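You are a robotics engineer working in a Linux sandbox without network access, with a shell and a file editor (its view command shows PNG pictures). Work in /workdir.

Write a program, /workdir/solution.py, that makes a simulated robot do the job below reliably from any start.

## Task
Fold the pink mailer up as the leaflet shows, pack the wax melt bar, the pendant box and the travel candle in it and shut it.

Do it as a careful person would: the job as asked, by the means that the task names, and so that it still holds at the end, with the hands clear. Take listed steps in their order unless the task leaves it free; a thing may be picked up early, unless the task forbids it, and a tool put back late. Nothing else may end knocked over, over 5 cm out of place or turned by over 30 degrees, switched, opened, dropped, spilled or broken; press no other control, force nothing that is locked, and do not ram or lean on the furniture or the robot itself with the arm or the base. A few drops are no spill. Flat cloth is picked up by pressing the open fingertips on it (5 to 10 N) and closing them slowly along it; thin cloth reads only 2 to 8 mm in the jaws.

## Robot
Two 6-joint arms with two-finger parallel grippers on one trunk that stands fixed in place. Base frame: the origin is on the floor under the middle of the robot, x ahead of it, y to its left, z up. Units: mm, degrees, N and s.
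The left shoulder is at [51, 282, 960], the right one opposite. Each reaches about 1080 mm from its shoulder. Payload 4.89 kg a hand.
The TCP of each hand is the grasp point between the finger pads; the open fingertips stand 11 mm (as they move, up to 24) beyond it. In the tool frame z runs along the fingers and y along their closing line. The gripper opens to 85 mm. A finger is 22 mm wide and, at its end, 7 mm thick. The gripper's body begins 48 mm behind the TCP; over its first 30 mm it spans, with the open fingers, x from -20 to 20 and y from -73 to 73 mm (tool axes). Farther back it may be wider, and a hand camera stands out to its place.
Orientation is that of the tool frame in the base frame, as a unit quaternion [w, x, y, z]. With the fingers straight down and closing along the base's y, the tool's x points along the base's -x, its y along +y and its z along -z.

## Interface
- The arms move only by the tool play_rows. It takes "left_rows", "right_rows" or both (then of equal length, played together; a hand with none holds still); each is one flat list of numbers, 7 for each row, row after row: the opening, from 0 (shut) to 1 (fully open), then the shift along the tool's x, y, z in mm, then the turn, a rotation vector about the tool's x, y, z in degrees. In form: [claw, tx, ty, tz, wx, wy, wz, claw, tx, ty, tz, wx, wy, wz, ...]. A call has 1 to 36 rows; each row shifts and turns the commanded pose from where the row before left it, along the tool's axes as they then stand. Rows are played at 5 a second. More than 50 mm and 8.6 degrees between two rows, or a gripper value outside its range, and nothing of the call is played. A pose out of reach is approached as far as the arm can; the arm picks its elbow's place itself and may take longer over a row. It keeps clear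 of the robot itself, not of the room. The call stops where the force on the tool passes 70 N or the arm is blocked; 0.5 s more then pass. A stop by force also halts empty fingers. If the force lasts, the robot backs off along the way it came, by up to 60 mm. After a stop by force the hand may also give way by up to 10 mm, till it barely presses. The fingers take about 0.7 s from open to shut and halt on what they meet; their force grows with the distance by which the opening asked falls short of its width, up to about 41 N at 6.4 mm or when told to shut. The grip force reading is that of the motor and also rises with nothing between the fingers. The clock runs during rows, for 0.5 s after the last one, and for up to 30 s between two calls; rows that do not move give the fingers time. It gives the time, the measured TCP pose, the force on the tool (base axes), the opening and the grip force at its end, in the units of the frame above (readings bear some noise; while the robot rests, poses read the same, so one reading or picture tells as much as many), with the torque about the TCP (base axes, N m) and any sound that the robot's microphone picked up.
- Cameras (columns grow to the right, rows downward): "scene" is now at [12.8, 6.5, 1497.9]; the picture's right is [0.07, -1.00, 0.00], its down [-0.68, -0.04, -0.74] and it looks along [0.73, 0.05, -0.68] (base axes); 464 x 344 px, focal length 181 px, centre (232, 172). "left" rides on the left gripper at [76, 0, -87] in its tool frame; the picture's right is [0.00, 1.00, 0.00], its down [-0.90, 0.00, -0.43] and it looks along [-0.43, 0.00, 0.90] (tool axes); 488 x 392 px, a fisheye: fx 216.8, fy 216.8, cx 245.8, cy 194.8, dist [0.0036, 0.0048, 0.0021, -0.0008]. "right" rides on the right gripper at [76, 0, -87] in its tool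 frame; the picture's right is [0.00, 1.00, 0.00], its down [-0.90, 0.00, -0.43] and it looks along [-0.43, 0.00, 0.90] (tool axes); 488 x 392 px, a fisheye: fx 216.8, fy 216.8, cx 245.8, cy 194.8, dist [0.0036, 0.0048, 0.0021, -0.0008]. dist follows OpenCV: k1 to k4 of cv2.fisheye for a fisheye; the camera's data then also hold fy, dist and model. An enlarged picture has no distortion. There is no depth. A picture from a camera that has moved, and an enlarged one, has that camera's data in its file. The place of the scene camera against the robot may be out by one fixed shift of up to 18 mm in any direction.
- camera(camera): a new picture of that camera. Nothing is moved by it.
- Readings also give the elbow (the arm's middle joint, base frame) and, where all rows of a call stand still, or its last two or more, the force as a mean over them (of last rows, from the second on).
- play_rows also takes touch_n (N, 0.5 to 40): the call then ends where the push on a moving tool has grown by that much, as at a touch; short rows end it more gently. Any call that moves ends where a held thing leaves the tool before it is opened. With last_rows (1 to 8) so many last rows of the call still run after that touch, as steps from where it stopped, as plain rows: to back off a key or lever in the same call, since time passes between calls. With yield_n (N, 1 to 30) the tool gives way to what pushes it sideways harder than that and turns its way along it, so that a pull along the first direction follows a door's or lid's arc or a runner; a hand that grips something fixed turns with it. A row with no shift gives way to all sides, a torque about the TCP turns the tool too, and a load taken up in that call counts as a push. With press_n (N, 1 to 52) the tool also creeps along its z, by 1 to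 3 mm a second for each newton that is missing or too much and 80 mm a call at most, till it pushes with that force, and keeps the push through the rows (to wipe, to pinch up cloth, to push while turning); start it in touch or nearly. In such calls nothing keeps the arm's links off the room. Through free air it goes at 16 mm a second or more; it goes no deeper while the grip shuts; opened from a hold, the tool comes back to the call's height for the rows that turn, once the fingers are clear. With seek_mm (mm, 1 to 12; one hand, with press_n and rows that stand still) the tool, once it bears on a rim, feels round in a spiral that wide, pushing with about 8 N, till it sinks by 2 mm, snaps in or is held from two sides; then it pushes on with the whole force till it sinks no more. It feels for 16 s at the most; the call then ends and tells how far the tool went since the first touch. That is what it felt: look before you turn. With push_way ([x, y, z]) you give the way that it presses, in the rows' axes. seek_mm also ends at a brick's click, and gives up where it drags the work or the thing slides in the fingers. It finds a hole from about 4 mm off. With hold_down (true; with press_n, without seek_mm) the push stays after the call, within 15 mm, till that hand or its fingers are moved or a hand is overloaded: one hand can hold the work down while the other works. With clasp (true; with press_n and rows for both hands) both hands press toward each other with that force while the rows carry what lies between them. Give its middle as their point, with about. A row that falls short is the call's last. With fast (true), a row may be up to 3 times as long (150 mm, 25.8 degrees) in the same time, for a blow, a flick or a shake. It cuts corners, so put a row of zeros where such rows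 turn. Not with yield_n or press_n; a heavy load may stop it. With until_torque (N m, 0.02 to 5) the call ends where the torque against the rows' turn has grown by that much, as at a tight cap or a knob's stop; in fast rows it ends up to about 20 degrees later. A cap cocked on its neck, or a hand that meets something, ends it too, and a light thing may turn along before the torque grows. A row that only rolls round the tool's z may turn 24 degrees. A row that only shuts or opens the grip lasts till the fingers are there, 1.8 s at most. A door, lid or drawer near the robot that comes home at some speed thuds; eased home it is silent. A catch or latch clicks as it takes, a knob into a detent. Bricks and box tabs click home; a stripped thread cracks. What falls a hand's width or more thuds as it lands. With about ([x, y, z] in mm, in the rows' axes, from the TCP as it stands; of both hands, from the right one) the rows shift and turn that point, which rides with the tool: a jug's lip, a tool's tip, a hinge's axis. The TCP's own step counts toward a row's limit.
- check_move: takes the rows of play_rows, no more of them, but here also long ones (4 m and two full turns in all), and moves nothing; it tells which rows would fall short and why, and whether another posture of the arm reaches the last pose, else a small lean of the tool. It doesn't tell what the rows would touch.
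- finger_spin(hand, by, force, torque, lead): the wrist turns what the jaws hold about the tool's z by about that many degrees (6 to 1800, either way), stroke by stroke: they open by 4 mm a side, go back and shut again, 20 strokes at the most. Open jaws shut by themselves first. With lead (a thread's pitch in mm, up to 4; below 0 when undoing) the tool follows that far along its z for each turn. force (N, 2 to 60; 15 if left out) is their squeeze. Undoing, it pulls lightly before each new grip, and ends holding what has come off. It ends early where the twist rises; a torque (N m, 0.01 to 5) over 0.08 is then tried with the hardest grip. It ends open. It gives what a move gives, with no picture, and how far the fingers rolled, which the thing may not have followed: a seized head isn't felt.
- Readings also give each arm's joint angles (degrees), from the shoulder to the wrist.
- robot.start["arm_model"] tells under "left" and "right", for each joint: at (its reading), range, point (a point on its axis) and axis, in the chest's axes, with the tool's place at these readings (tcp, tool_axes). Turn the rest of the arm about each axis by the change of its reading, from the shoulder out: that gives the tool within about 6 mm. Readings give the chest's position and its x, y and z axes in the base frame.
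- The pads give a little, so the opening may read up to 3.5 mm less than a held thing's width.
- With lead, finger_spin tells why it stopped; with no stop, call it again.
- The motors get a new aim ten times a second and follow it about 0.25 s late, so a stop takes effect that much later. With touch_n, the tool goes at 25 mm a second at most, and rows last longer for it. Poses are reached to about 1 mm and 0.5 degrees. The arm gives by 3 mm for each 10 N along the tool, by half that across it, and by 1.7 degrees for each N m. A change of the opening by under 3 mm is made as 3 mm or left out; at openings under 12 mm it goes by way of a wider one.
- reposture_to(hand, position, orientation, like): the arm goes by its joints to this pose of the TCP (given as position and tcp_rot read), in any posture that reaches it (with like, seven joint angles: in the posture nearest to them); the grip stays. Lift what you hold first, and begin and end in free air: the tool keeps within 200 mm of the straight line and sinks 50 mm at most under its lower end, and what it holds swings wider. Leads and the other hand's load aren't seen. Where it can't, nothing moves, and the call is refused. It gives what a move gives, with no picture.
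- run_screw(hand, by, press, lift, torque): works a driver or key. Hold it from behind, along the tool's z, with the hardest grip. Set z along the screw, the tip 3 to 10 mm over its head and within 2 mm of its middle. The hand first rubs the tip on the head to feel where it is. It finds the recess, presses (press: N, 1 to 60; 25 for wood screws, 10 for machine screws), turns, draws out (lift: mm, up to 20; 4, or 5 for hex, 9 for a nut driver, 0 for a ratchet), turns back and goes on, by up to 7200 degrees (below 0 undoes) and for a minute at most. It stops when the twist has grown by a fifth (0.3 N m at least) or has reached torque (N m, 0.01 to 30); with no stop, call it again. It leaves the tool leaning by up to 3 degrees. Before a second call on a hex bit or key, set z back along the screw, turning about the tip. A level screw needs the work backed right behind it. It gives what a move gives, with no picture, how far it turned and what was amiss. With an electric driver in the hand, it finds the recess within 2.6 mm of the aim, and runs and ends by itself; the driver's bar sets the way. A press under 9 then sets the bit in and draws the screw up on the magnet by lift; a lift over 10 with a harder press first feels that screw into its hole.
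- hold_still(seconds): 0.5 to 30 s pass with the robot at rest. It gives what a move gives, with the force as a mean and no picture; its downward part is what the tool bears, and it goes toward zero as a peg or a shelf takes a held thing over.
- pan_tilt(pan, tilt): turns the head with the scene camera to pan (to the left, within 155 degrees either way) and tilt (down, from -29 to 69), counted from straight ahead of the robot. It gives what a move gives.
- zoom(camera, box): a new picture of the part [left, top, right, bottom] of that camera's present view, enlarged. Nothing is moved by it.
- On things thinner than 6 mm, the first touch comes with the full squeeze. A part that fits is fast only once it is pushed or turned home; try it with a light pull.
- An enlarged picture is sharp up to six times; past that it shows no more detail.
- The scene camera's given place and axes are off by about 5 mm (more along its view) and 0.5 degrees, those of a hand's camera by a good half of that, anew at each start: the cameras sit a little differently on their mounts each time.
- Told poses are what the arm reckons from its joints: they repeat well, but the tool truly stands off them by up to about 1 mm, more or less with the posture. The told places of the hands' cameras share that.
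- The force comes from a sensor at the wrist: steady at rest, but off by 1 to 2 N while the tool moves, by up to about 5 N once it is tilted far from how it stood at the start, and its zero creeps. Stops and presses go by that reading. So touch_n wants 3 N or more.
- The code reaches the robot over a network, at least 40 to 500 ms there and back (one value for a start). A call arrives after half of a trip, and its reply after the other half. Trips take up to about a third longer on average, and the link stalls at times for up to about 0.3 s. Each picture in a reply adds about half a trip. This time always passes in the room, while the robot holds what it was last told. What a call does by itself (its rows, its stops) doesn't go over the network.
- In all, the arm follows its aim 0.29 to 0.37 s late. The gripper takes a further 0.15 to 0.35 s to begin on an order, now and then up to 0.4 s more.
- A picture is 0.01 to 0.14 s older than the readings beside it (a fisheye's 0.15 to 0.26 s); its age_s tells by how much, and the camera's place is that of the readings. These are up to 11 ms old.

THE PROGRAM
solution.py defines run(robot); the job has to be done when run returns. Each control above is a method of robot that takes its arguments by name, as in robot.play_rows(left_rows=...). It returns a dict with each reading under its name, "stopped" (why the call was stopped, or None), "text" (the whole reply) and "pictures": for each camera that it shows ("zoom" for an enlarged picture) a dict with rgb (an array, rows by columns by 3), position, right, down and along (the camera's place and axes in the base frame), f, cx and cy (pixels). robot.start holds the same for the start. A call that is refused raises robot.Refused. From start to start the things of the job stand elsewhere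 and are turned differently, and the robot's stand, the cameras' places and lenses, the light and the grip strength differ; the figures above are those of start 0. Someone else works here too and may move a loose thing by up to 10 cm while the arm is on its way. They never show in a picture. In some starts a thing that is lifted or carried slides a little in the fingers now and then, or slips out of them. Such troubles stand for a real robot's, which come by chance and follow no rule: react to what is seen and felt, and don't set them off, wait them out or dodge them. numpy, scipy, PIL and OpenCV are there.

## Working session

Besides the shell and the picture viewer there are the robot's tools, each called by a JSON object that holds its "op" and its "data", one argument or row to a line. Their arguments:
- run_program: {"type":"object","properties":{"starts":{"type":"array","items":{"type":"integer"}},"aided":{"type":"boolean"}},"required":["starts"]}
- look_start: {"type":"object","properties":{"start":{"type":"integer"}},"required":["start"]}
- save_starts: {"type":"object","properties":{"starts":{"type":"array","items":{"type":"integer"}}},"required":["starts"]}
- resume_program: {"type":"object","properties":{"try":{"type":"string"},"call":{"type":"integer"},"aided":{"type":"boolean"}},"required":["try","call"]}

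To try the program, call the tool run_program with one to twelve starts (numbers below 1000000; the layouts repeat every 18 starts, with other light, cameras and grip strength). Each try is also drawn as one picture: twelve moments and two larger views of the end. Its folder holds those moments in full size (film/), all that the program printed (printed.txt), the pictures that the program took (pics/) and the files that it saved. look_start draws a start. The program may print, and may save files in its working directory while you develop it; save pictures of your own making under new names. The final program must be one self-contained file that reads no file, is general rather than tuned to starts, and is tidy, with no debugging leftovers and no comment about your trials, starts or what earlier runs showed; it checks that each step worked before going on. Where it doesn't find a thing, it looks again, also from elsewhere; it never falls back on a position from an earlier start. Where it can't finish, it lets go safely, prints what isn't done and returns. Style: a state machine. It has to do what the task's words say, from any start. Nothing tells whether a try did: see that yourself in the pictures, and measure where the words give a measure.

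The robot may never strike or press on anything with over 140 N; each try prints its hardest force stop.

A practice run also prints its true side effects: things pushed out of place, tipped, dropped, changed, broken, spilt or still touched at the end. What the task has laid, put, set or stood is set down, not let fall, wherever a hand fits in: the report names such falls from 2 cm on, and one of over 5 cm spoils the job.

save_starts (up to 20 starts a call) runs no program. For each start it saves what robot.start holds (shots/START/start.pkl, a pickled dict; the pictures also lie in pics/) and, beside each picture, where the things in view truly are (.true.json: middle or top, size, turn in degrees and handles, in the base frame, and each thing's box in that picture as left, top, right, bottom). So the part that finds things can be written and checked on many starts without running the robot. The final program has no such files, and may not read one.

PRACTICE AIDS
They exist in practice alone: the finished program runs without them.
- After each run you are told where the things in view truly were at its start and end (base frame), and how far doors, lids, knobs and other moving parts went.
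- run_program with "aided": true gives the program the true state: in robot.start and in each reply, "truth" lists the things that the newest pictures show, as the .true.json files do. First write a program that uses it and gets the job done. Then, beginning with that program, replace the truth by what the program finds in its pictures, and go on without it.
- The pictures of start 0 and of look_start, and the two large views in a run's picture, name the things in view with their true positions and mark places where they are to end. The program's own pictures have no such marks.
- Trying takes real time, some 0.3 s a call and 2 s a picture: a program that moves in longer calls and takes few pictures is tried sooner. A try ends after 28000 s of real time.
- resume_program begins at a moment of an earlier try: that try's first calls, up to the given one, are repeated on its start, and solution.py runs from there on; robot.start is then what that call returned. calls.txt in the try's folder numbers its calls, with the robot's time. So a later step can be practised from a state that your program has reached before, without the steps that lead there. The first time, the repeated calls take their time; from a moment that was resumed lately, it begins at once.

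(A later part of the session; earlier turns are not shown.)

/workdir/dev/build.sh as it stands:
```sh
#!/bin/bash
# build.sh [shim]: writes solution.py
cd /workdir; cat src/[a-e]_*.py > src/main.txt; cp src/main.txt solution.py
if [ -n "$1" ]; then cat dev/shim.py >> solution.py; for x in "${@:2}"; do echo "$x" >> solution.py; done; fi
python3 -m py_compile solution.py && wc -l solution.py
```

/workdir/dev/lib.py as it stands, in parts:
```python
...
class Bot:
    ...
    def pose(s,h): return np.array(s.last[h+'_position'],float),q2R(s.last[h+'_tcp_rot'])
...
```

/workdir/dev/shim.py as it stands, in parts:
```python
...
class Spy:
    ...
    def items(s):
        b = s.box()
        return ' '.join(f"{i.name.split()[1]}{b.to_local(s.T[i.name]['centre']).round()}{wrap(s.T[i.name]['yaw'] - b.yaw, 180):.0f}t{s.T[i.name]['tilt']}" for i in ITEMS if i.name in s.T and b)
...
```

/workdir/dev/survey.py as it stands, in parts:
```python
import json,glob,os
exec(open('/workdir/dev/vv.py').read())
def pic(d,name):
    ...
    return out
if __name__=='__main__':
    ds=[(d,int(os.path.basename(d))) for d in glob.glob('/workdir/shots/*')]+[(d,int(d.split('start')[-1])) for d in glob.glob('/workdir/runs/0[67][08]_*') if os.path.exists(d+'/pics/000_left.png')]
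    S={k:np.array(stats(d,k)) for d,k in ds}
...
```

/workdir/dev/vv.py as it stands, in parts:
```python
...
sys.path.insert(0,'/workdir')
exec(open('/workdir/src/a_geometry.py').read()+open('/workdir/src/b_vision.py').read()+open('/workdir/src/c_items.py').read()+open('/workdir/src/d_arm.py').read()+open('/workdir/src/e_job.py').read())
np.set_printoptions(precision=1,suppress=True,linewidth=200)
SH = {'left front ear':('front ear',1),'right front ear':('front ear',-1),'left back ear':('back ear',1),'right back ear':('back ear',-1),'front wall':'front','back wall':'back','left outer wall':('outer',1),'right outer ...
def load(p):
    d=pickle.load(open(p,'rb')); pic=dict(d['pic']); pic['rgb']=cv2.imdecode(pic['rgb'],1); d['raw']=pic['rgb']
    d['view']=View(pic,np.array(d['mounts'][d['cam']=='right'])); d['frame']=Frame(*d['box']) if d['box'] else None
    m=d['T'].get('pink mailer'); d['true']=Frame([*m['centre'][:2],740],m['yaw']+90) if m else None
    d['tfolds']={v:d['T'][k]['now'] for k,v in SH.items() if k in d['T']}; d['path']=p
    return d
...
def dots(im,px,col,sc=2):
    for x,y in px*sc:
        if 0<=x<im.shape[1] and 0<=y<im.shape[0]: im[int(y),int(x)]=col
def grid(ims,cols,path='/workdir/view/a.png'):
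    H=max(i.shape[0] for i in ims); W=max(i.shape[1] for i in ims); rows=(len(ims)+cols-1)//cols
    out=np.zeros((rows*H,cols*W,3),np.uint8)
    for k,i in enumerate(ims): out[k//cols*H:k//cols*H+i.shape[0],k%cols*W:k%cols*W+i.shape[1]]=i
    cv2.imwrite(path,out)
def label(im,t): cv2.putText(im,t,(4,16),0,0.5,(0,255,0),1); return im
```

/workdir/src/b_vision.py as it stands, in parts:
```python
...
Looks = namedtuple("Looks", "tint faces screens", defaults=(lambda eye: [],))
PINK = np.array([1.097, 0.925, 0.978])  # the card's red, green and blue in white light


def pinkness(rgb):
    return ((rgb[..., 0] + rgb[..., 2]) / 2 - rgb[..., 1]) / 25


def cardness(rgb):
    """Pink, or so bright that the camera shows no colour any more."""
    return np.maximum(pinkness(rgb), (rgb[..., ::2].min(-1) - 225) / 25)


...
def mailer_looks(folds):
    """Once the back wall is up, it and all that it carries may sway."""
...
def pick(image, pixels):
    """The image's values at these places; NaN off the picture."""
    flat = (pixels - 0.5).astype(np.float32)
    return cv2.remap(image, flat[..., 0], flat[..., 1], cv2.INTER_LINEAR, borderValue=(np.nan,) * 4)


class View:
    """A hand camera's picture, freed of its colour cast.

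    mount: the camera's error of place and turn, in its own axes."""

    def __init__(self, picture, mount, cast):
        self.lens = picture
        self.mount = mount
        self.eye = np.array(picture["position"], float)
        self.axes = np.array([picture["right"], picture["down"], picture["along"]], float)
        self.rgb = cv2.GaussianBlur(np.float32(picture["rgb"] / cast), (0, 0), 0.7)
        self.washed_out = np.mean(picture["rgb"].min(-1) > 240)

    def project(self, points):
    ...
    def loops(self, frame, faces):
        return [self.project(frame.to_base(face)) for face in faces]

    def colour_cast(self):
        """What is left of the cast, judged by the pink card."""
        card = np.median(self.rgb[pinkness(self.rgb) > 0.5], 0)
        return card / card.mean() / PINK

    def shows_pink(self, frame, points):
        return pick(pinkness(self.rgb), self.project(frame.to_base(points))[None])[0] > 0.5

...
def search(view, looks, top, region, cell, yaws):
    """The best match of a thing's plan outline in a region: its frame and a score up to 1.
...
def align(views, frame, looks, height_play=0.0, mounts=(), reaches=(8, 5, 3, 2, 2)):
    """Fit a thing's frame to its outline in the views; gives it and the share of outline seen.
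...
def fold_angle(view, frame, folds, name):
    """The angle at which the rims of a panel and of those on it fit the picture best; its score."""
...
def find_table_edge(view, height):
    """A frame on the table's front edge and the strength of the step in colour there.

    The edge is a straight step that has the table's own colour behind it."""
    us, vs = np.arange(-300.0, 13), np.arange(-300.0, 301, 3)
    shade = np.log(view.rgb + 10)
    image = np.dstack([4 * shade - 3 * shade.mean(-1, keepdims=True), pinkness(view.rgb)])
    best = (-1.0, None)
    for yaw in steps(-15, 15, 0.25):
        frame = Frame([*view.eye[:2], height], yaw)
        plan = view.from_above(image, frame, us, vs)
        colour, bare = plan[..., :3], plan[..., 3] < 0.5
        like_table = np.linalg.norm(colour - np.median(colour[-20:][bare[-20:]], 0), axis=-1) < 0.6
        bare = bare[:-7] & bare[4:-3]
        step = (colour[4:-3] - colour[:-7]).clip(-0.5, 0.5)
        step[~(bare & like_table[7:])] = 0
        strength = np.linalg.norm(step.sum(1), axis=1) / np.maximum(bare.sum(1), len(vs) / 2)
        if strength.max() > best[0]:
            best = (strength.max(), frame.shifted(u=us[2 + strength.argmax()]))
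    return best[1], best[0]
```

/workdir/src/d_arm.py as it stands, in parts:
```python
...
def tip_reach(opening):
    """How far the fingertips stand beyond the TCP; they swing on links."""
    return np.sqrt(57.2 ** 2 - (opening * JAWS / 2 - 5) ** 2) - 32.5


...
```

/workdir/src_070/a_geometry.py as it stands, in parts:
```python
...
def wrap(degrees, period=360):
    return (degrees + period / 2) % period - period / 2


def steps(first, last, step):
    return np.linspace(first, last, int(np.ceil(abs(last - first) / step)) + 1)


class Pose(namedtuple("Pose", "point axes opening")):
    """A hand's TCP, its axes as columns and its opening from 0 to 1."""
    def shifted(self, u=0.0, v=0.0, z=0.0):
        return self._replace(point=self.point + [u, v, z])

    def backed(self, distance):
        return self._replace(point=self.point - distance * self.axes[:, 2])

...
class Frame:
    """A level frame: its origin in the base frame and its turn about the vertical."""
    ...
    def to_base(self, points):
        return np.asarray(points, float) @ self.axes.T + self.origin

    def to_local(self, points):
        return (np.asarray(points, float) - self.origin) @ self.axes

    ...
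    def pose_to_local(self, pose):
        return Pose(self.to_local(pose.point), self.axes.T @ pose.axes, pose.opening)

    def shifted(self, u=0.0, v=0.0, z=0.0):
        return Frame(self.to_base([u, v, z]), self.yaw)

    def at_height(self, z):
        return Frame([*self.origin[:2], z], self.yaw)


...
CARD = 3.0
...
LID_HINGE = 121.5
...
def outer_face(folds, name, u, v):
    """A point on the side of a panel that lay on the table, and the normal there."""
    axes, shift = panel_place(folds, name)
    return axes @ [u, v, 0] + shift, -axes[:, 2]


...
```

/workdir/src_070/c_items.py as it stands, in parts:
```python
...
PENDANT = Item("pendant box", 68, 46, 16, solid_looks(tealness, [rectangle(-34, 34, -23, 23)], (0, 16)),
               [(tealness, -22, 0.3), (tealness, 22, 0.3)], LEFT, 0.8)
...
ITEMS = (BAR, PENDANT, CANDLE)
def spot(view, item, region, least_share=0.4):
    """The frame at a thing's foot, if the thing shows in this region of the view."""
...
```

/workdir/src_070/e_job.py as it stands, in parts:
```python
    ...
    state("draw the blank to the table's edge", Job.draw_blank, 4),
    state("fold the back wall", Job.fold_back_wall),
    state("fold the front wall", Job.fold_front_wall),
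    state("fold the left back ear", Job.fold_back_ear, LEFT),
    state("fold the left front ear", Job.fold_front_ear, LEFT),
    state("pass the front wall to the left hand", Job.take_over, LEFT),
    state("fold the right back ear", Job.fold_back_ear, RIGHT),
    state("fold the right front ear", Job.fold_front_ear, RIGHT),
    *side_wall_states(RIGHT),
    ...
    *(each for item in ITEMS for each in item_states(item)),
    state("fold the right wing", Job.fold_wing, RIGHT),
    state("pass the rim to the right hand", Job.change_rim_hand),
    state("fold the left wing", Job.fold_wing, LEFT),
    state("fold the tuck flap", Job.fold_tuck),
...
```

```bash
cd /workdir; python3 - <<'E'
p='src/b_vision.py'; s=open(p).read()
s=s.replace('''        self.rgb = cv2.GaussianBlur(np.float32(picture["rgb"] / cast), (0, 0), 0.7)
''','''        gain = max(1.0, BRIGHT / np.percentile(picture["rgb"].mean(-1), 95))
        self.rgb = cv2.GaussianBlur(np.float32(gain * picture["rgb"] / cast), (0, 0), 0.7)
''')
s=s.replace('''"""A hand camera's picture, freed of its colour cast.''','''"""A hand camera's picture, freed of its colour cast and brightened if it is dim.''')
s=s.replace('''in white light
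''','''in white light
BRIGHT = 195.0  # the level of a well exposed picture's bright parts
''')
open(p,'w').write(s)
E
cat > dev/reg.py <<'E'
"""reg.py 'RUNGLOB' LEVEL[,LEVEL..] [state regex]: perception on stored views, exposure scaled so that the camera's start p95 = LEVEL (0 = as is)."""
exec(open('/workdir/dev/vv.py').read())
from multiprocessing import Pool
from collections import defaultdict
FOLD={'fold the back wall':'back','fold the left back ear':('back ear',1),'fold the right back ear':('back ear',-1),'fold the left front ear':('front ear',1),'fold the right front ear':('front ear',-1),'fold the right wing':('wing',-1),'fold the left wing':('wing',1)}
def views(run,level):
    ds=[]
    for p in sorted(glob.glob(run+'/v*.pkl')):
        d=pickle.load(open(p,'rb')); d['n']=int(p[-7:-4]); d['pic']['rgb']=cv2.imdecode(d['pic']['rgb'],1)
        if ds and d['n']==ds[-1]['last']+1 and d['cam']==ds[-1]['cam']:
            d['last']=d['n']
            if d['pic']['rgb'].mean()<ds[-1]['pic']['rgb'].mean(): ds[-1]=d
            ds[-1]['last']=d['n']
        else: d['last']=d['n']; ds.append(d)
    cal={c:[d for d in ds if d['cam']==c and d['state'].startswith('calib')] for c in ('left','right')}
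    g={c:level/np.mean([np.percentile(d['pic']['rgb'].mean(-1),95) for d in cal[c]]) if level else 1 for c in cal}
    for d in ds: d['pic']['rgb']=np.uint8(np.clip(d['pic']['rgb']*float(g[d['cam']]),0,255))
    cast={c:View(cal[c][0]['pic'],np.zeros(6),np.ones(3)).colour_cast() if cal[c] else np.ones(3) for c in cal}
    for d in ds:
        late=bool(cal['right']) and d['n']>cal['right'][-1]['n']
        d['view']=View(d['pic'],np.array(d['mounts'][d['cam']=='right']),cast[d['cam']] if late else np.ones(3)); d['late']=late
        m=d['T']['pink mailer']; d['true']=Frame([*m['centre'][:2],740],m['yaw']+90); d['frame']=Frame(*d['box']) if d['box'] else d['true']
        d['tfolds']={v:d['T'][k]['now'] for k,v in SH.items() if k in d['T']}
    return ds,cal
def one(args):
    run,level,rx=args; ds,cal=views(run,level); R=[]
    def rec(kind,d,bad,**k): R.append((kind,f"{run.split('start')[-1]}@{d['n']}",bad,k))
    for d in ds:
        s,v,T,b=d['state'],d['view'],d['true'],d['frame']
        if not re.search(rx,s): continue
        item=next((i for i in ITEMS if i.name in s),None)
        if s.startswith(('find','draw')):
            f,sc=search(v,mailer_looks({}),CARD,(T,60,60),6.0,steps(-10,10,5)); f,sh=align([v],f,mailer_looks({}),0 if d['late'] else 30,reaches=(12,8,5,3,2,2))
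            e=np.abs(T.to_local(f.origin)[:2]).max(); rec('blank'+' cal'*d['late'],d,sc<.35 or sh<.55 or e>(3 if d['late'] else 12),sc=sc,sh=sh,e=e)
            if 'edge' in s and s.startswith('find'):
                ed,st=find_table_edge(v,f.origin[2]); x=ed.shifted(0,200-ed.origin[1]).origin[0]; rec('edge',d,st<.22 or abs(x-604)>9,st=st,x=x)
        elif s.startswith('calib'):
            if d is cal['right'][-1]:
                mo=[np.zeros(6),np.zeros(6)]; vs=[View(x['pic'],mo[x['cam']=='right'],np.ones(3)) for x in cal['left']+cal['right']]
                f,sh=align(vs,b.at_height(740),mailer_looks({}),0,mo); e=np.abs(T.to_local(f.origin)[:2]).max()
                rec('calib',d,sh<.6 or e>2,sh=sh,e=e,dm=np.abs(np.array(mo)-ds[-1]['mounts'])[:,:3].max())
        elif s.startswith('roll'):
            side=1 if d['cam']=='left' else -1; p=v.shows_pink(b,[(-35,side*x,0) for x in steps(170,220,10)]); rec('roll',d,p.all(),pink=p.mean())
        elif s.startswith(('shut','clear')):
            an=steps(-20,86,1); p=v.shows_pink(b,[outer_face({"back":90,"lid":a},"lid",LID_HINGE+90,80)[0] for a in an]); rec('lid',d,p.any(),n=p.sum())
        elif s.startswith('take'):
            t=d['T'][item.name]['centre']; near=v.eye[2]<1000; tf=Frame([*t[:2],744],0)
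            f=spot(v,item,(tf,130,130) if near else (b.shifted(100,-370,4),280,280)); e=np.abs(f.origin-t)[:2].max() if f else 99
            rec(('near ' if near else 'far ')+item.name,d,e>(4 if near else 10),e=e)
        elif item and v.eye[2]<1000:
            t=d['T'][item.name]['centre']; pose=b.pose_to_local(Pose(*d['aims'][1])); foot=b.shifted(*pose.backed(-tip_reach(pose.opening)).point).shifted(z=-item.held_at)
            f=spot(v,item,(foot,30,5),least_share=.15); e=abs(foot.to_local(f.origin)[0]-foot.to_local(t)[0]) if f else 99; rec('hand '+item.name,d,e>4,e=e)
        else:
            f,sh=align([v],b,mailer_looks(d['folds'])); e=np.abs(T.to_local(f.origin)); rec('pose',d,sh>.4 and (e[0]>3 or abs(wrap(f.yaw-T.yaw))>2 or abs(f.to_local(b.origin)[1])>=7) or sh<.4,sh=sh,eu=e[0],ev=e[1])
            f=f.shifted(v=f.to_local(b.origin)[1]) if sh>.4 else b
            if s in FOLD:
                a,sc=fold_angle(v,f,d['folds'],FOLD[s]); rec('fold '+s.split(' ',3)[-1].replace('left ','').replace('right ',''),d,a<=(80 if s.endswith('wall') else 72),a=a,sc=sc)
            for o in ITEMS[:ITEMS.index(item)+1] if item else ():
                p=spot(v,o,(f.shifted(z=CARD),35,70)); e=np.abs(p.origin-d['T'][o.name]['centre'])[:2].max() if p else 99; rec('in '+o.name,d,e>4,e=e)
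    return R
if __name__=='__main__':
    for level in map(float,sys.argv[2].split(',')):
        with Pool(2) as P: R=sum(P.map(one,[(r,level,(sys.argv+['.'])[3]) for r in sorted(glob.glob('/workdir/runs/'+sys.argv[1]))]),[])
        print('== level',level); K=defaultdict(list)
        for r in R: K[r[0]].append(r)
        for k,rs in K.items():
            bad=[r for r in rs if r[2]]
            if bad or len(sys.argv)>4 or level==0:
                print(f'{k:20} {len(bad)}/{len(rs)}',*(f"{n}={min(r[3][n] for r in rs):.3g}..{max(r[3][n] for r in rs):.3g}" for n in rs[0][3]),'|',*(r[1]+'('+','.join(f'{x:.2g}' for x in r[3].values())+')' for r in bad[:5]))
E
export OMP_NUM_THREADS=1; time python3 dev/reg.py '068_*' 0,125,260,290
```

```text
== level 0.0
blank                0/32 sc=0.591..0.778 sh=0.779..0.981 e=0.472..6.29 |
edge                 0/8 st=0.381..0.577 x=601..610 |
calib                0/8 sh=0.809..0.853 e=0.126..1.17 dm=0.0882..0.905 |
blank cal            0/12 sc=0.701..0.79 sh=0.871..0.921 e=0.722..2.05 |
pose                 0/128 sh=0.64..0.976 eu=0.0279..1.84 ev=0.00144..5 |
fold wall            0/8 a=94..104 sc=0.0554..0.0704 |
fold back ear        0/16 a=90..98 sc=0.308..0.446 |
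fold front ear       0/16 a=86..94 sc=0.285..0.483 |
roll                 0/16 pink=0..0 |
far wax melt bar     0/11 e=0.308..2.92 |
near wax melt bar    0/14 e=0.252..1.63 |
hand wax melt bar    0/8 e=0.0151..3.12 |
in wax melt bar      0/40 e=0.0659..2.23 |
far pendant box      0/8 e=0.145..1.91 |
near pendant box     0/8 e=0.816..2.87 |
hand pendant box     0/8 e=0.344..1.65 |
in pendant box       3/24 e=0.437..5.3 | 3009@212(4.1) 3009@220(5.3) 3009@244(5)
far travel candle    0/8 e=0.27..1.67 |
near travel candle   0/8 e=0.368..1.22 |
hand travel candle   0/8 e=0.108..1.86 |
in travel candle     0/8 e=0.31..1.59 |
fold wing            0/16 a=90..94 sc=0.378..0.512 |
lid                  0/16 n=0..0 |
== level 125.0
in pendant box       3/24 e=0.431..5.24 | 3009@212(4.1) 3009@220(5.2) 3009@244(5.1)
== level 260.0
edge                 1/8 st=0.276..0.574 x=527..610 | 3009@4(0.28,5.3e+02)
in pendant box       5/24 e=0.445..5.26 | 3004@255(4.2) 3004@279(4.4) 3009@212(4.2) 3009@220(5.3) 3009@244(5.1)
lid                  1/16 n=0..1 | 3011@306(1)
== level 290.0
edge                 5/8 st=0.2..0.563 x=528..608 | 3001@4(0.21,5.5e+02) 3004@4(0.2,5.7e+02) 3009@4(0.24,5.3e+02) 3011@4(0.23,5.5e+02) 3014@4(0.25,5.3e+02)
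blank cal            1/12 sc=0.517..0.69 sh=0.466..0.735 e=0.765..1.97 | 3004@29(0.52,0.47,1.9)
pose                 8/128 sh=0.54..0.971 eu=0.0288..2.86 ev=0.0343..8.21 | 2064@124(0.71,0.56,8.2) 2064@222(0.83,1.1,7.4) 3004@131(0.67,0.55,7.6) 3009@91(0.72,0.047,5.1) 3009@253(0.79,0.73,7.2)
near wax melt bar    3/14 e=0.138..99 | 2064@163(99) 3004@170(99) 3004@187(99)
hand pendant box     1/8 e=0.279..5.12 | 3009@204(5.1)
in pendant box       2/24 e=0.394..5.31 | 3009@220(5.3) 3009@244(5.2)
far travel candle    1/8 e=0.203..99 | 2064@224(99)
near travel candle   2/8 e=0.182..126 | 2064@227(1.3e+02) 3009@225(99)
real	2m14.808s
user	4m9.066s
sys	0m2.545s
```

```bash
cd /workdir; cat > /tmp/e.py <<'E'
exec(open('/workdir/dev/reg.py').read().split("def one(")[0])
ims=[]
for run,n,level in (('3009',4,0),('3009',4,260),('3001',4,290)):
    ds,_=views('/workdir/runs/068_start'+run,level); d=[x for x in ds if x['n']==n][0]; v=d['view']
    ed,st=find_table_edge(v,743); im=cv2.resize(d['pic']['rgb'][...,::-1],None,fx=1,fy=1).copy()
    dots(im,v.project(ed.to_base([(0,y,0) for y in range(-300,300,6)])),(0,255,0),1); ims.append(label(im,f'{run} {level} {st:.2f}'))
ds,_=views('/workdir/runs/068_start3011',260); d=[x for x in ds if x['n']==306][0]; v=d['view']; b=d['frame']
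an=steps(-20,86,1); pts=[outer_face({"back":90,"lid":a},"lid",LID_HINGE+90,80)[0] for a in an]; im=d['pic']['rgb'][...,::-1].copy(); px=v.project(b.to_base(pts)); dots(im,px,(0,255,0),1); ims.append(im)
print(pick(pinkness(v.rgb),px[None])[0].round(2), an[v.shows_pink(b,pts)])
ims.append(cv2.cvtColor(np.uint8(np.clip(pinkness(v.rgb)*200,0,255)),cv2.COLOR_GRAY2BGR))
ds,_=views('/workdir/runs/068_start3009',0); d=[x for x in ds if x['n']==220][0]; v=d['view']; b=d['frame']
p=spot(v,PENDANT,(b.shifted(z=CARD),35,70)); t=d['T']['pendant box']; print(b.to_local(p.origin),b.to_local(t['centre']),p.yaw,t['yaw'])
im=cv2.resize(d['pic']['rgb'][...,::-1],None,fx=4,fy=4,interpolation=cv2.INTER_CUBIC)
for f,col in ((p,(0,0,255)),(Frame([*t['centre'][:2],743],t['yaw']),(0,255,0))):
    for l in v.loops(f,PENDANT.looks.faces(0)):
        for x,y in l*4: cv2.circle(im,(int(x),int(y)),1,col,-1)
x,y=np.int32(v.project(p.origin)*4); ims.append(im[max(0,y-196):y+196,x-244:x+244])
grid(ims,3)
E
python3 /tmp/e.py
```

```text
[ 0.3  0.3  0.3  0.3  0.3  0.3  0.3  0.3  0.3  0.3  0.3  0.2  0.1  0.  -0.  -0.1 -0.1 -0.1 -0.1 -0.1 -0.1 -0.1  0.   0.2  0.3  0.3  0.3  0.3  0.4  0.4  0.4  0.4  0.4  0.4  0.4  0.4  0.4  0.4  0.4
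  0.3  0.3  0.3  0.3  0.2  0.2  0.2  0.3  0.3  0.3  0.2  0.2  0.1  0.1  0.1  0.1  0.2  0.2  0.2  0.2  0.1  0.1  0.1  0.1  0.2  0.3  0.2  0.2  0.2  0.2  0.3  0.4  0.3  0.3  0.3  0.3  0.4  0.5  0.5
  0.3  0.1  0.2  0.3  0.3  0.3  0.2  0.2  0.2  0.2  0.3  0.3  0.3  0.3  0.3  0.3  0.2  0.2  0.2  0.3  0.3  0.3  0.3  0.3  0.3  0.3  0.3  0.3  0.3] [56.]
[-0.4 49.9  3. ] [ 4.8 50.7 11.4] 0.15249545075475057 -180.0
```

View /workdir/view/a.png

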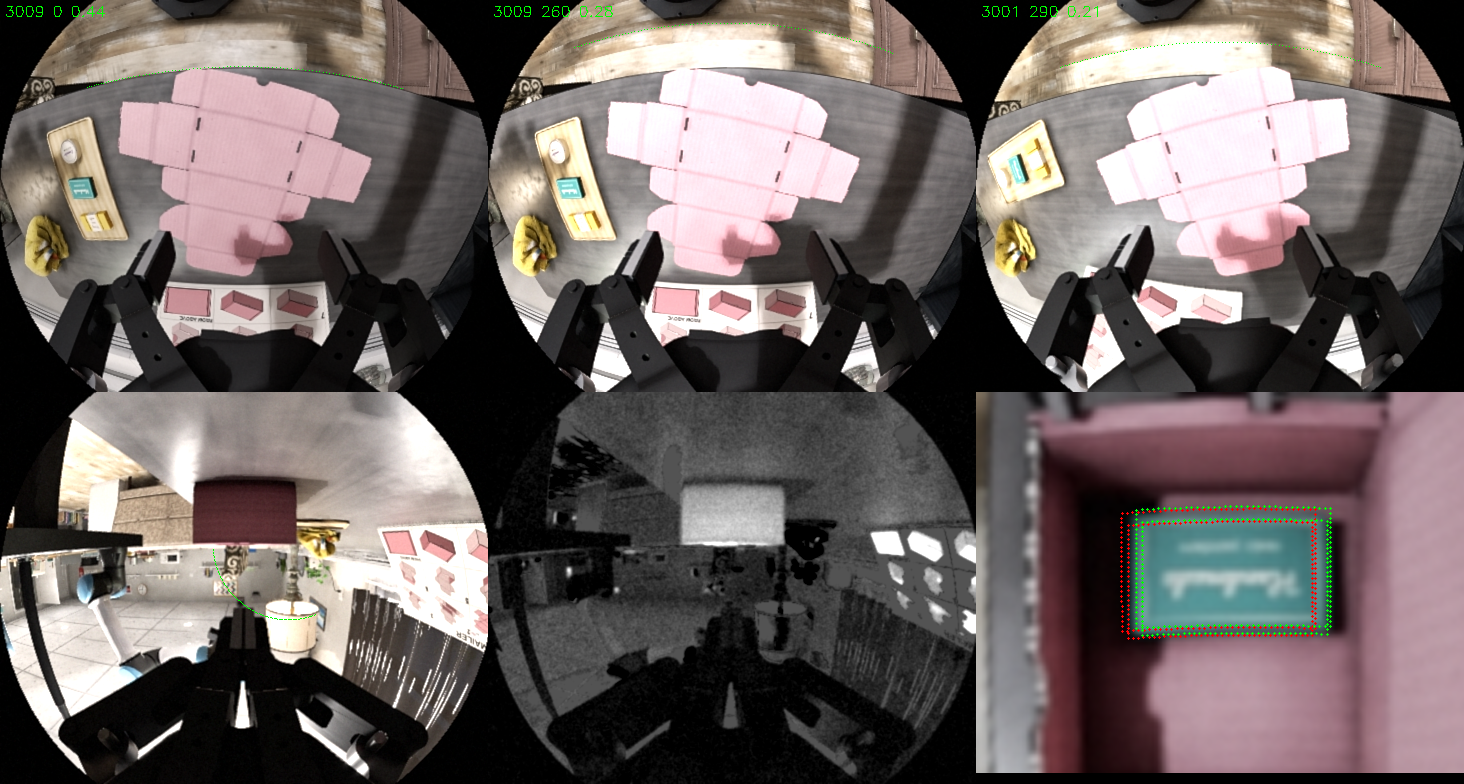

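```bash
cd /workdir; python3 - <<'E'
p='src/b_vision.py'; s=open(p).read()
s=s.replace('''PINK = np.array([1.097, 0.925, 0.978])  # the card's red, green and blue in white light
''','''BLUE_TO_GREEN = 1.06  # of the pink card in white light
''')
s=s.replace('''        """What is left of the cast, judged by the pink card."""
        card = np.median(self.rgb[pinkness(self.rgb) > 0.5], 0)
        return card / card.mean() / PINK
''','''        """How cool or warm the picture is, judged by the card; its red may be clipped."""
        _, green, blue = self.rgb[pinkness(self.rgb) > 0.5].T
        cool = np.median(blue / green) / BLUE_TO_GREEN
        return np.array([1 / cool, 1, cool])
''')
s=s.replace('''    image = np.dstack([4 * shade - 3 * shade.mean(-1, keepdims=True), pinkness(view.rgb)])
''','''    image = np.dstack([4 * shade - 3 * shade.mean(-1, keepdims=True), cardness(view.rgb)])
''')
open(p,'w').write(s)
E
export OMP_NUM_THREADS=1; python3 dev/reg.py '068_*' 0,260,290 'edge$|shut|clear' v
```

```text
== level 0.0
blank                0/8 sc=0.672..0.778 sh=0.942..0.981 e=0.988..5.53 |
edge                 0/8 st=0.381..0.577 x=601..610 |
blank cal            0/12 sc=0.689..0.82 sh=0.869..0.93 e=0.715..2.05 |
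lid                  0/16 n=0..0 |
== level 260.0
blank                0/8 sc=0.659..0.826 sh=0.829..0.964 e=0.786..7.3 |
edge                 0/8 st=0.402..0.615 x=601..610 |
blank cal            0/12 sc=0.729..0.807 sh=0.735..0.873 e=0.603..2.19 |
lid                  0/16 n=0..0 |
== level 290.0
blank                0/8 sc=0.685..0.861 sh=0.722..0.917 e=1.24..5.75 |
edge                 0/8 st=0.382..0.604 x=601..610 |
blank cal            0/12 sc=0.558..0.832 sh=0.559..0.769 e=0.621..2.01 |
lid                  0/16 n=0..0 |
```

```bash
cd /workdir; export OMP_NUM_THREADS=1; python3 dev/reg.py '068_*' 195,265,285; dev/build.sh shim
```

```text
== level 195.0
in pendant box       3/24 e=0.442..5.21 | 3009@212(4) 3009@220(5.2) 3009@244(5.1)
== level 265.0
in pendant box       4/24 e=0.423..5.35 | 3004@255(4) 3004@279(4) 3009@220(5.4) 3009@244(5)
== level 285.0
pose                 2/128 sh=0.586..0.968 eu=0.0369..2.79 ev=0.055..7.6 | 3011@131(0.64,0.2,7.4) 3014@123(0.67,0.94,7.6)
in pendant box       4/24 e=0.297..5.31 | 3004@255(4) 3004@279(4.1) 3009@220(5.3) 3009@244(5.1)
near travel candle   1/8 e=0.239..99 | 2064@227(99)
1551 solution.py
```

{"op": "run_program", "data": {
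  "starts": [3233,4030,4153,4109,4015,4130],
  "aided": true
}}

```text
start 3233: the program ran to its end; ended at 854 s after 490 calls; force stops 0; side effects: none; picture: runs/081_start3233/film.png
truly, at the start (base frame, mm): pink mailer middle [747.0, 59.0, 741.0], turned -85.0 degrees; wax melt bar middle [742.0, -408.0, 752.0], turned -170.0 degrees; pink mailer inside top [751.0, 60.0, 743.0], turned -85.0 degrees; pendant box middle [732.0, -324.0, 752.0], turned -177.0 degrees; travel candle middle [723.0, -240.0, 752.0], turned -167.0 degrees; pink mailer left front ear middle [650.0, 165.0, 741.0], turned to -0.0 degrees (shut 90.0, open 0.0); pink mailer front wall middle [660.0, 51.0, 741.0], turned to 0.0 degrees (shut 90.0, open 0.0); pink mailer left outer wall middle [735.0, 186.0, 741.0], turned to -0.0 degrees (shut 90.0, open 0.0); pink mailer left wall top middle [732.0, 224.0, 741.0], turned to 0.0 degrees (shut 90.0, open 0.0); order tray middle [732.0, -324.0, 745.0], turned -173.0 degrees; pink mailer left inner wall middle [728.0, 260.0, 741.0], turned to 0.0 degrees (shut 90.0, open 0.0); pink mailer right front ear middle [672.0, -62.0, 741.0], turned to -0.0 degrees (shut 90.0, open 0.0); pink mailer left back ear middle [823.0, 181.0, 741.0], turned to 0.0 degrees (shut 90.0, open 0.0); pink mailer right inner wall middle [766.0, -141.0, 741.0], turned to 0.0 degrees (shut 90.0, open 0.0); pink mailer back wall middle [835.0, 68.0, 741.0], turned to -0.0 degrees (shut 90.0, open 0.0)
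truly, at the end (base frame, mm): pink mailer right wall top middle [696.0, 78.0, 809.0], turned to 92.0 degrees (shut 90.0, open 0.0); pink mailer right outer wall middle [696.0, 75.0, 776.0], turned to 89.6 degrees (shut 90.0, open 0.0); pink mailer right lid wing middle [698.0, 88.0, 782.0], turned to 93.2 degrees (shut 90.0, open 0.0); pink mailer left wall top middle [699.0, 259.0, 810.0], turned to 87.0 degrees (shut 90.0, open 0.0); pink mailer left outer wall middle [699.0, 262.0, 776.0], turned to 89.6 degrees (shut 90.0, open 0.0); pink mailer left inner wall middle [699.0, 255.0, 776.0], turned to 92.4 degrees (shut 90.0, open 0.0); pink mailer lid middle [698.0, 168.0, 807.0], turned to 91.4 degrees (shut 90.0, open 0.0); pink mailer front wall middle [643.0, 169.0, 775.0], turned to 89.3 degrees (shut 90.0, open 0.0); order tray middle [732.0, -324.0, 745.0], turned -173.0 degrees
truly, parts that move: pink mailer left front ear turns from 90 (shut) to 0 (open) degrees: -0 at the start, -0 to 151.9 on the way, 89.5 at the end; pink mailer front wall turns from 90 (shut) to 0 (open) degrees: 0 at the start, -3 to 90.2 on the way, 89.3 at the end; pink mailer left outer wall turns from 90 (shut) to 0 (open) degrees: -0 at the start, -0.4 to 90.4 on the way, 89.6 at the end; pink mailer left wall top turns from 90 (shut) to 0 (open) degrees: 0 at the start, 0 to 99.4 on the way, 87 at the end; pink mailer left inner wall turns from 90 (shut) to 0 (open) degrees: 0 at the start, 0 to 109.3 on the way, 92.4 at the end; pink mailer right front ear turns from 90 (shut) to 0 (open) degrees: -0 at the start, -0 to 157.4 on the way, 90 at the end; pink mailer left back ear turns from 90 (shut) to 0 (open) degrees: 0 at the start, -69.8 to 157.2 on the way, 89.5 at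 the end; pink mailer right inner wall turns from 90 (shut) to 0 (open) degrees: 0 at the start, 0 to 109.3 on the way, 87.4 at the end
The mailer is folded, packed and shut.

start 4030: the program ran to its end; ended at 813 s after 412 calls; force stops 0; side effects: none; picture: runs/081_start4030/film.png
truly, at the start (base frame, mm): pink mailer middle [768.0, 235.0, 741.0], turned -106.0 degrees; wax melt bar middle [779.0, -254.0, 752.0], turned -171.0 degrees; pink mailer inside top [772.0, 234.0, 743.0], turned -106.0 degrees; pendant box middle [769.0, -169.0, 752.0], turned -178.0 degrees; travel candle middle [760.0, -85.0, 752.0], turned -168.0 degrees; order tray middle [769.0, -169.0, 745.0], turned -174.0 degrees; pink mailer front wall middle [684.0, 260.0, 741.0], turned to 0.0 degrees (shut 90.0, open 0.0); pink mailer left front ear middle [717.0, 369.0, 741.0], turned to -0.0 degrees (shut 90.0, open 0.0); pink mailer right front ear middle [653.0, 150.0, 741.0], turned to -0.0 degrees (shut 90.0, open 0.0); pink mailer right inner wall middle [711.0, 42.0, 741.0], turned to 0.0 degrees (shut 90.0, open 0.0); pink mailer left outer wall middle [804.0, 358.0, 741.0], turned to -0.0 degrees (shut 90.0, open 0.0); pink mailer right outer wall middle [732.0, 113.0, 741.0], turned to -0.0 degrees (shut 90.0, open 0.0); pink mailer left wall top middle [814.0, 394.0, 741.0], turned to 0.0 degrees (shut 90.0, open 0.0); pink mailer right wall top middle [722.0, 77.0, 741.0], turned to 0.0 degrees (shut 90.0, open 0.0); pink mailer back wall middle [852.0, 211.0, 741.0], turned to -0.0 degrees (shut 90.0, open 0.0); pink mailer left inner wall middle [824.0, 429.0, 741.0], turned to 0.0 degrees (shut 90.0, open 0.0)
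truly, at the end (base frame, mm): pink mailer middle [695.0, 169.0, 741.0], turned -90.0 degrees; pink mailer right wall top middle [695.0, 79.0, 809.0], turned to 93.7 degrees (shut 90.0, open 0.0); pink mailer right outer wall middle [695.0, 76.0, 776.0], turned to 89.6 degrees (shut 90.0, open 0.0); pink mailer right lid wing middle [697.0, 88.0, 782.0], turned to 92.4 degrees (shut 90.0, open 0.0); pink mailer left wall top middle [696.0, 260.0, 810.0], turned to 87.9 degrees (shut 90.0, open 0.0); pink mailer left outer wall middle [696.0, 263.0, 776.0], turned to 89.6 degrees (shut 90.0, open 0.0); pink mailer left inner wall middle [696.0, 256.0, 776.0], turned to 91.5 degrees (shut 90.0, open 0.0); pink mailer lid middle [696.0, 169.0, 807.0], turned to 91.4 degrees (shut 90.0, open 0.0); order tray middle [769.0, -170.0, 745.0], turned -174.0 degrees; pink mailer front wall middle [641.0, 170.0, 775.0], turned to 89.3 degrees (shut 90.0, open 0.0)
truly, parts that move: pink mailer front wall turns from 90 (shut) to 0 (open) degrees: 0 at the start, -3 to 90 on the way, 89.3 at the end; pink mailer left front ear turns from 90 (shut) to 0 (open) degrees: -0 at the start, -0 to 153.1 on the way, 89.5 at the end; pink mailer right front ear turns from 90 (shut) to 0 (open) degrees: -0 at the start, -0 to 155.9 on the way, 89.5 at the end; pink mailer right inner wall turns from 90 (shut) to 0 (open) degrees: 0 at the start, 0 to 107.6 on the way, 85.7 at the end; pink mailer left outer wall turns from 90 (shut) to 0 (open) degrees: -0 at the start, -0 to 90.4 on the way, 89.6 at the end; pink mailer right outer wall turns from 90 (shut) to 0 (open) degrees: -0 at the start, -0 to 90.4 on the way, 89.6 at the end; pink mailer left wall top turns from 90 (shut) to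 0 (open) degrees: 0 at the start, 0 to 99.3 on the way, 87.9 at the end; pink mailer right wall top turns from 90 (shut) to 0 (open) degrees: 0 at the start, 0 to 99.2 on the way, 93.7 at the end
Did not manage to take the travel candle (try 1).
The mailer is folded, packed and shut.

start 4153: the program ran to its end; ended at 848 s after 414 calls; force stops 0; side effects: none; picture: runs/081_start4153/film.png
truly, at the start (base frame, mm): pink mailer middle [732.0, 306.0, 741.0], turned -76.0 degrees; wax melt bar middle [725.0, -94.0, 752.0], turned 15.0 degrees; pink mailer inside top [735.0, 307.0, 743.0], turned -76.0 degrees; pendant box middle [742.0, -177.0, 752.0], turned 8.0 degrees; travel candle middle [760.0, -260.0, 752.0], turned 18.0 degrees; order tray middle [742.0, -177.0, 745.0], turned 12.0 degrees; pink mailer front wall middle [647.0, 285.0, 741.0], turned to 0.0 degrees (shut 90.0, open 0.0); pink mailer left front ear middle [620.0, 395.0, 741.0], turned to -0.0 degrees (shut 90.0, open 0.0); pink mailer right front ear middle [676.0, 175.0, 741.0], turned to -0.0 degrees (shut 90.0, open 0.0); pink mailer left outer wall middle [700.0, 430.0, 741.0], turned to -0.0 degrees (shut 90.0, open 0.0); pink mailer left wall top middle [691.0, 466.0, 741.0], turned to 0.0 degrees (shut 90.0, open 0.0); pink mailer left inner wall middle [682.0, 502.0, 741.0], turned to 0.0 degrees (shut 90.0, open 0.0); pink mailer right outer wall middle [763.0, 183.0, 741.0], turned to -0.0 degrees (shut 90.0, open 0.0); pink mailer back wall middle [817.0, 328.0, 741.0], turned to -0.0 degrees (shut 90.0, open 0.0); pink mailer left back ear middle [787.0, 438.0, 741.0], turned to 0.0 degrees (shut 90.0, open 0.0); pink mailer right wall top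 middle [772.0, 147.0, 741.0], turned to 0.0 degrees (shut 90.0, open 0.0)
truly, at the end (base frame, mm): pink mailer right wall top middle [698.0, 79.0, 809.0], turned to 91.1 degrees (shut 90.0, open 0.0); pink mailer right outer wall middle [698.0, 75.0, 776.0], turned to 89.6 degrees (shut 90.0, open 0.0); pink mailer right lid wing middle [699.0, 88.0, 782.0], turned to 93.5 degrees (shut 90.0, open 0.0); pink mailer left wall top middle [698.0, 259.0, 810.0], turned to 87.3 degrees (shut 90.0, open 0.0); pink mailer left outer wall middle [698.0, 262.0, 776.0], turned to 89.6 degrees (shut 90.0, open 0.0); pink mailer left inner wall middle [698.0, 255.0, 776.0], turned to 92.1 degrees (shut 90.0, open 0.0); pink mailer lid middle [698.0, 169.0, 807.0], turned to 91.4 degrees (shut 90.0, open 0.0); order tray middle [742.0, -177.0, 745.0], turned 12.0 degrees; pink mailer front wall middle [643.0, 169.0, 775.0], turned to 89.3 degrees (shut 90.0, open 0.0)
truly, parts that move: pink mailer front wall turns from 90 (shut) to 0 (open) degrees: 0 at the start, -3 to 90 on the way, 89.3 at the end; pink mailer left front ear turns from 90 (shut) to 0 (open) degrees: -0 at the start, -0 to 157.1 on the way, 89.5 at the end; pink mailer right front ear turns from 90 (shut) to 0 (open) degrees: -0 at the start, -0 to 154.2 on the way, 89.8 at the end; pink mailer left outer wall turns from 90 (shut) to 0 (open) degrees: -0 at the start, -0 to 90.5 on the way, 89.6 at the end; pink mailer left wall top turns from 90 (shut) to 0 (open) degrees: 0 at the start, 0 to 99.2 on the way, 87.3 at the end; pink mailer left inner wall turns from 90 (shut) to 0 (open) degrees: 0 at the start, 0 to 108.1 on the way, 92.1 at the end; pink mailer right outer wall turns from 90 (shut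) to 0 (open) degrees: -0 at the start, -0 to 90.4 on the way, 89.6 at the end; pink mailer back wall turns from 90 (shut) to 0 (open) degrees: -0 at the start, -0.3 to 158.7 on the way, 91 at the end
The mailer is folded, packed and shut.

start 4109: the program ran to its end; ended at 880 s after 334 calls; force stops 0; side effects: none; picture: runs/081_start4109/film.png
truly, at the start (base frame, mm): pink mailer middle [728.0, 232.0, 741.0], turned -113.0 degrees; wax melt bar middle [922.0, -84.0, 752.0], turned -66.0 degrees; pink mailer inside top [732.0, 230.0, 743.0], turned -113.0 degrees; pendant box middle [843.0, -114.0, 752.0], turned -73.0 degrees; travel candle middle [764.0, -144.0, 752.0], turned -63.0 degrees; pink mailer left front ear middle [694.0, 371.0, 741.0], turned to -0.0 degrees (shut 90.0, open 0.0); pink mailer front wall middle [648.0, 267.0, 741.0], turned to 0.0 degrees (shut 90.0, open 0.0); pink mailer left outer wall middle [779.0, 349.0, 741.0], turned to -0.0 degrees (shut 90.0, open 0.0); pink mailer left wall top middle [794.0, 383.0, 741.0], turned to 0.0 degrees (shut 90.0, open 0.0); pink mailer left inner wall middle [808.0, 417.0, 741.0], turned to 0.0 degrees (shut 90.0, open 0.0); pink mailer right front ear middle [603.0, 162.0, 741.0], turned to -0.0 degrees (shut 90.0, open 0.0); pink mailer left back ear middle [853.0, 302.0, 741.0], turned to 0.0 degrees (shut 90.0, open 0.0); pink mailer back wall middle [809.0, 197.0, 741.0], turned to -0.0 degrees (shut 90.0, open 0.0); pink mailer right outer wall middle [678.0, 115.0, 741.0], turned to -0.0 degrees (shut 90.0, open 0.0); pink mailer right inner wall middle [648.0, 47.0, 741.0], turned to 0.0 degrees (shut 90.0, open 0.0); pink mailer right wall top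 middle [663.0, 81.0, 741.0], turned to 0.0 degrees (shut 90.0, open 0.0)
truly, at the end (base frame, mm): pink mailer middle [698.0, 171.0, 741.0], turned -90.0 degrees; pink mailer right wall top middle [698.0, 81.0, 810.0], turned to 88.2 degrees (shut 90.0, open 0.0); pink mailer right outer wall middle [698.0, 77.0, 776.0], turned to 89.6 degrees (shut 90.0, open 0.0); pink mailer right lid wing middle [699.0, 89.0, 782.0], turned to 91.3 degrees (shut 90.0, open 0.0); pink mailer left wall top middle [699.0, 261.0, 809.0], turned to 91.8 degrees (shut 90.0, open 0.0); pink mailer left outer wall middle [699.0, 264.0, 776.0], turned to 89.6 degrees (shut 90.0, open 0.0); pink mailer left inner wall middle [699.0, 257.0, 776.0], turned to 87.6 degrees (shut 90.0, open 0.0); pink mailer lid middle [699.0, 171.0, 807.0], turned to 91.4 degrees (shut 90.0, open 0.0); order tray middle [843.0, -114.0, 745.0], turned -69.0 degrees; pink mailer front wall middle [644.0, 171.0, 775.0], turned to 89.4 degrees (shut 90.0, open 0.0); pink mailer tuck flap middle [647.0, 171.0, 775.0], turned to 88.2 degrees (shut 90.0, open 0.0)
truly, parts that move: pink mailer left front ear turns from 90 (shut) to 0 (open) degrees: -0 at the start, -0 to 153.7 on the way, 89.5 at the end; pink mailer front wall turns from 90 (shut) to 0 (open) degrees: 0 at the start, -3 to 89.9 on the way, 89.4 at the end; pink mailer left outer wall turns from 90 (shut) to 0 (open) degrees: -0 at the start, -0 to 90.4 on the way, 89.6 at the end; pink mailer left wall top turns from 90 (shut) to 0 (open) degrees: 0 at the start, 0 to 99.1 on the way, 91.8 at the end; pink mailer left inner wall turns from 90 (shut) to 0 (open) degrees: 0 at the start, 0 to 109.3 on the way, 87.6 at the end; pink mailer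 right front ear turns from 90 (shut) to 0 (open) degrees: -0 at the start, -0 to 157.1 on the way, 89.5 at the end; pink mailer left back ear turns from 90 (shut) to 0 (open) degrees: 0 at the start, -70.7 to 158.3 on the way, 89.5 at the end; pink mailer back wall turns from 90 (shut) to 0 (open) degrees: -0 at the start, -0.3 to 158.8 on the way, 91 at the end
Did not manage to take the pendant box (try 1).
Did not manage to take the pendant box (try 2).
The mailer is folded, packed and shut.

start 4015: the program ran to its end; ended at 843 s after 313 calls; force stops 0; side effects: none; picture: runs/081_start4015/film.png
truly, at the start (base frame, mm): pink mailer middle [778.0, 92.0, 741.0], turned -69.0 degrees; wax melt bar middle [710.0, -276.0, 752.0], turned 110.0 degrees; pink mailer inside top [782.0, 94.0, 743.0], turned -69.0 degrees; pendant box middle [791.0, -251.0, 752.0], turned 103.0 degrees; travel candle middle [872.0, -225.0, 752.0], turned 113.0 degrees; pink mailer left front ear middle [656.0, 167.0, 741.0], turned to -0.0 degrees (shut 90.0, open 0.0); pink mailer front wall middle [696.0, 60.0, 741.0], turned to 0.0 degrees (shut 90.0, open 0.0); pink mailer left outer wall middle [731.0, 211.0, 741.0], turned to -0.0 degrees (shut 90.0, open 0.0); pink mailer left wall top middle [718.0, 246.0, 741.0], turned to 0.0 degrees (shut 90.0, open 0.0); pink mailer left inner wall middle [704.0, 280.0, 741.0], turned to 0.0 degrees (shut 90.0, open 0.0); order tray middle [791.0, -251.0, 745.0], turned 107.0 degrees; pink mailer right front ear middle [739.0, -45.0, 741.0], turned to -0.0 degrees (shut 90.0, open 0.0); pink mailer left back ear middle [817.0, 230.0, 741.0], turned to 0.0 degrees (shut 90.0, open 0.0); pink mailer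 back wall middle [860.0, 125.0, 741.0], turned to -0.0 degrees (shut 90.0, open 0.0); pink mailer right outer wall middle [825.0, -26.0, 741.0], turned to -0.0 degrees (shut 90.0, open 0.0)
truly, at the end (base frame, mm): pink mailer middle [698.0, 168.0, 741.0], turned -90.0 degrees; pink mailer right wall top middle [697.0, 78.0, 810.0], turned to 90.1 degrees (shut 90.0, open 0.0); pink mailer right outer wall middle [697.0, 75.0, 776.0], turned to 89.6 degrees (shut 90.0, open 0.0); pink mailer right lid wing middle [699.0, 88.0, 782.0], turned to 92.7 degrees (shut 90.0, open 0.0); pink mailer left wall top middle [699.0, 259.0, 809.0], turned to 91.1 degrees (shut 90.0, open 0.0); pink mailer left outer wall middle [699.0, 262.0, 776.0], turned to 89.6 degrees (shut 90.0, open 0.0); pink mailer left inner wall middle [699.0, 255.0, 776.0], turned to 88.3 degrees (shut 90.0, open 0.0); pink mailer lid middle [698.0, 168.0, 807.0], turned to 91.4 degrees (shut 90.0, open 0.0); pink mailer front wall middle [643.0, 169.0, 775.0], turned to 89.3 degrees (shut 90.0, open 0.0); order tray middle [792.0, -251.0, 745.0], turned 107.0 degrees
truly, parts that move: pink mailer left front ear turns from 90 (shut) to 0 (open) degrees: -0 at the start, -0 to 155 on the way, 89.5 at the end; pink mailer front wall turns from 90 (shut) to 0 (open) degrees: 0 at the start, -3.1 to 90 on the way, 89.3 at the end; pink mailer left outer wall turns from 90 (shut) to 0 (open) degrees: -0 at the start, -0 to 90.4 on the way, 89.6 at the end; pink mailer left wall top turns from 90 (shut) to 0 (open) degrees: 0 at the start, 0 to 99.4 on the way, 91.1 at the end; pink mailer left inner wall turns from 90 (shut) to 0 (open) degrees: 0 at the start, 0 to 110.4 on the way, 88.3 at the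 end; pink mailer right front ear turns from 90 (shut) to 0 (open) degrees: -0 at the start, -0 to 153.1 on the way, 89.6 at the end; pink mailer left back ear turns from 90 (shut) to 0 (open) degrees: 0 at the start, -73.4 to 159.2 on the way, 89.5 at the end; pink mailer back wall turns from 90 (shut) to 0 (open) degrees: -0 at the start, -0.4 to 159.7 on the way, 91 at the end
Did not manage to take the wax melt bar (try 1).
The mailer is folded, packed and shut.

start 4130: the program ran to its end; ended at 782 s after 311 calls; force stops 0; side effects: none; picture: runs/081_start4130/film.png
truly, at the start (base frame, mm): pink mailer middle [742.0, 244.0, 741.0], turned -78.0 degrees; wax melt bar middle [920.0, 6.0, 752.0], turned 10.0 degrees; pink mailer inside top [746.0, 245.0, 743.0], turned -78.0 degrees; pendant box middle [930.0, -78.0, 752.0], turned 3.0 degrees; travel candle middle [940.0, -163.0, 752.0], turned 13.0 degrees; pink mailer left front ear middle [634.0, 338.0, 741.0], turned to -0.0 degrees (shut 90.0, open 0.0); pink mailer left wall top middle [708.0, 406.0, 741.0], turned to 0.0 degrees (shut 90.0, open 0.0); pink mailer left inner wall middle [700.0, 442.0, 741.0], turned to 0.0 degrees (shut 90.0, open 0.0); pink mailer left outer wall middle [716.0, 369.0, 741.0], turned to -0.0 degrees (shut 90.0, open 0.0); pink mailer front wall middle [656.0, 226.0, 741.0], turned to 0.0 degrees (shut 90.0, open 0.0); pink mailer left back ear middle [803.0, 374.0, 741.0], turned to 0.0 degrees (shut 90.0, open 0.0); pink mailer back wall middle [828.0, 263.0, 741.0], turned to -0.0 degrees (shut 90.0, open 0.0); pink mailer right front ear middle [681.0, 115.0, 741.0], turned to -0.0 degrees (shut 90.0, open 0.0); pink mailer left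 lid wing middle [890.0, 385.0, 741.0], turned to 0.0 degrees (shut 90.0, open 0.0); pink mailer right outer wall middle [768.0, 120.0, 741.0], turned to -0.0 degrees (shut 90.0, open 0.0); pink mailer lid middle [913.0, 280.0, 741.0], turned to -0.0 degrees (shut 90.0, open 0.0)
truly, at the end (base frame, mm): pink mailer middle [696.0, 170.0, 741.0], turned -90.0 degrees; pink mailer right wall top middle [695.0, 79.0, 810.0], turned to 89.0 degrees (shut 90.0, open 0.0); pink mailer right outer wall middle [695.0, 76.0, 776.0], turned to 89.6 degrees (shut 90.0, open 0.0); pink mailer right lid wing middle [697.0, 89.0, 782.0], turned to 92.5 degrees (shut 90.0, open 0.0); pink mailer left wall top middle [696.0, 260.0, 810.0], turned to 87.0 degrees (shut 90.0, open 0.0); pink mailer left outer wall middle [696.0, 263.0, 776.0], turned to 89.6 degrees (shut 90.0, open 0.0); pink mailer left inner wall middle [696.0, 256.0, 776.0], turned to 92.4 degrees (shut 90.0, open 0.0); pink mailer lid middle [696.0, 170.0, 807.0], turned to 91.4 degrees (shut 90.0, open 0.0); pink mailer front wall middle [641.0, 170.0, 775.0], turned to 89.3 degrees (shut 90.0, open 0.0); order tray middle [930.0, -79.0, 745.0], turned 7.0 degrees
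truly, parts that move: pink mailer left front ear turns from 90 (shut) to 0 (open) degrees: -0 at the start, -0 to 152.4 on the way, 89.5 at the end; pink mailer left wall top turns from 90 (shut) to 0 (open) degrees: 0 at the start, 0 to 99.2 on the way, 87 at the end; pink mailer left inner wall turns from 90 (shut) to 0 (open) degrees: 0 at the start, 0 to 108.8 on the way, 92.4 at the end; pink mailer left outer wall turns from 90 (shut) to 0 (open) degrees: -0 at the start, -0 to 90.4 on the way, 89.6 at the end; pink mailer front wall turns from 90 (shut) to 0 (open) degrees: 0 at the start, -3 to 90 on the way, 89.3 at the end; pink mailer left back ear turns from 90 (shut) to 0 (open) degrees: 0 at the start, -71.1 to 160.2 on the way, 89.5 at the end; pink mailer back wall turns from 90 (shut) to 0 (open) degrees: -0 at the start, -0.3 to 159 on the way, 91 at the end; pink mailer right front ear turns from 90 (shut) to 0 (open) degrees: -0 at the start, -0 to 154.7 on the way, 89.5 at the end
The mailer is folded, packed and shut.
```

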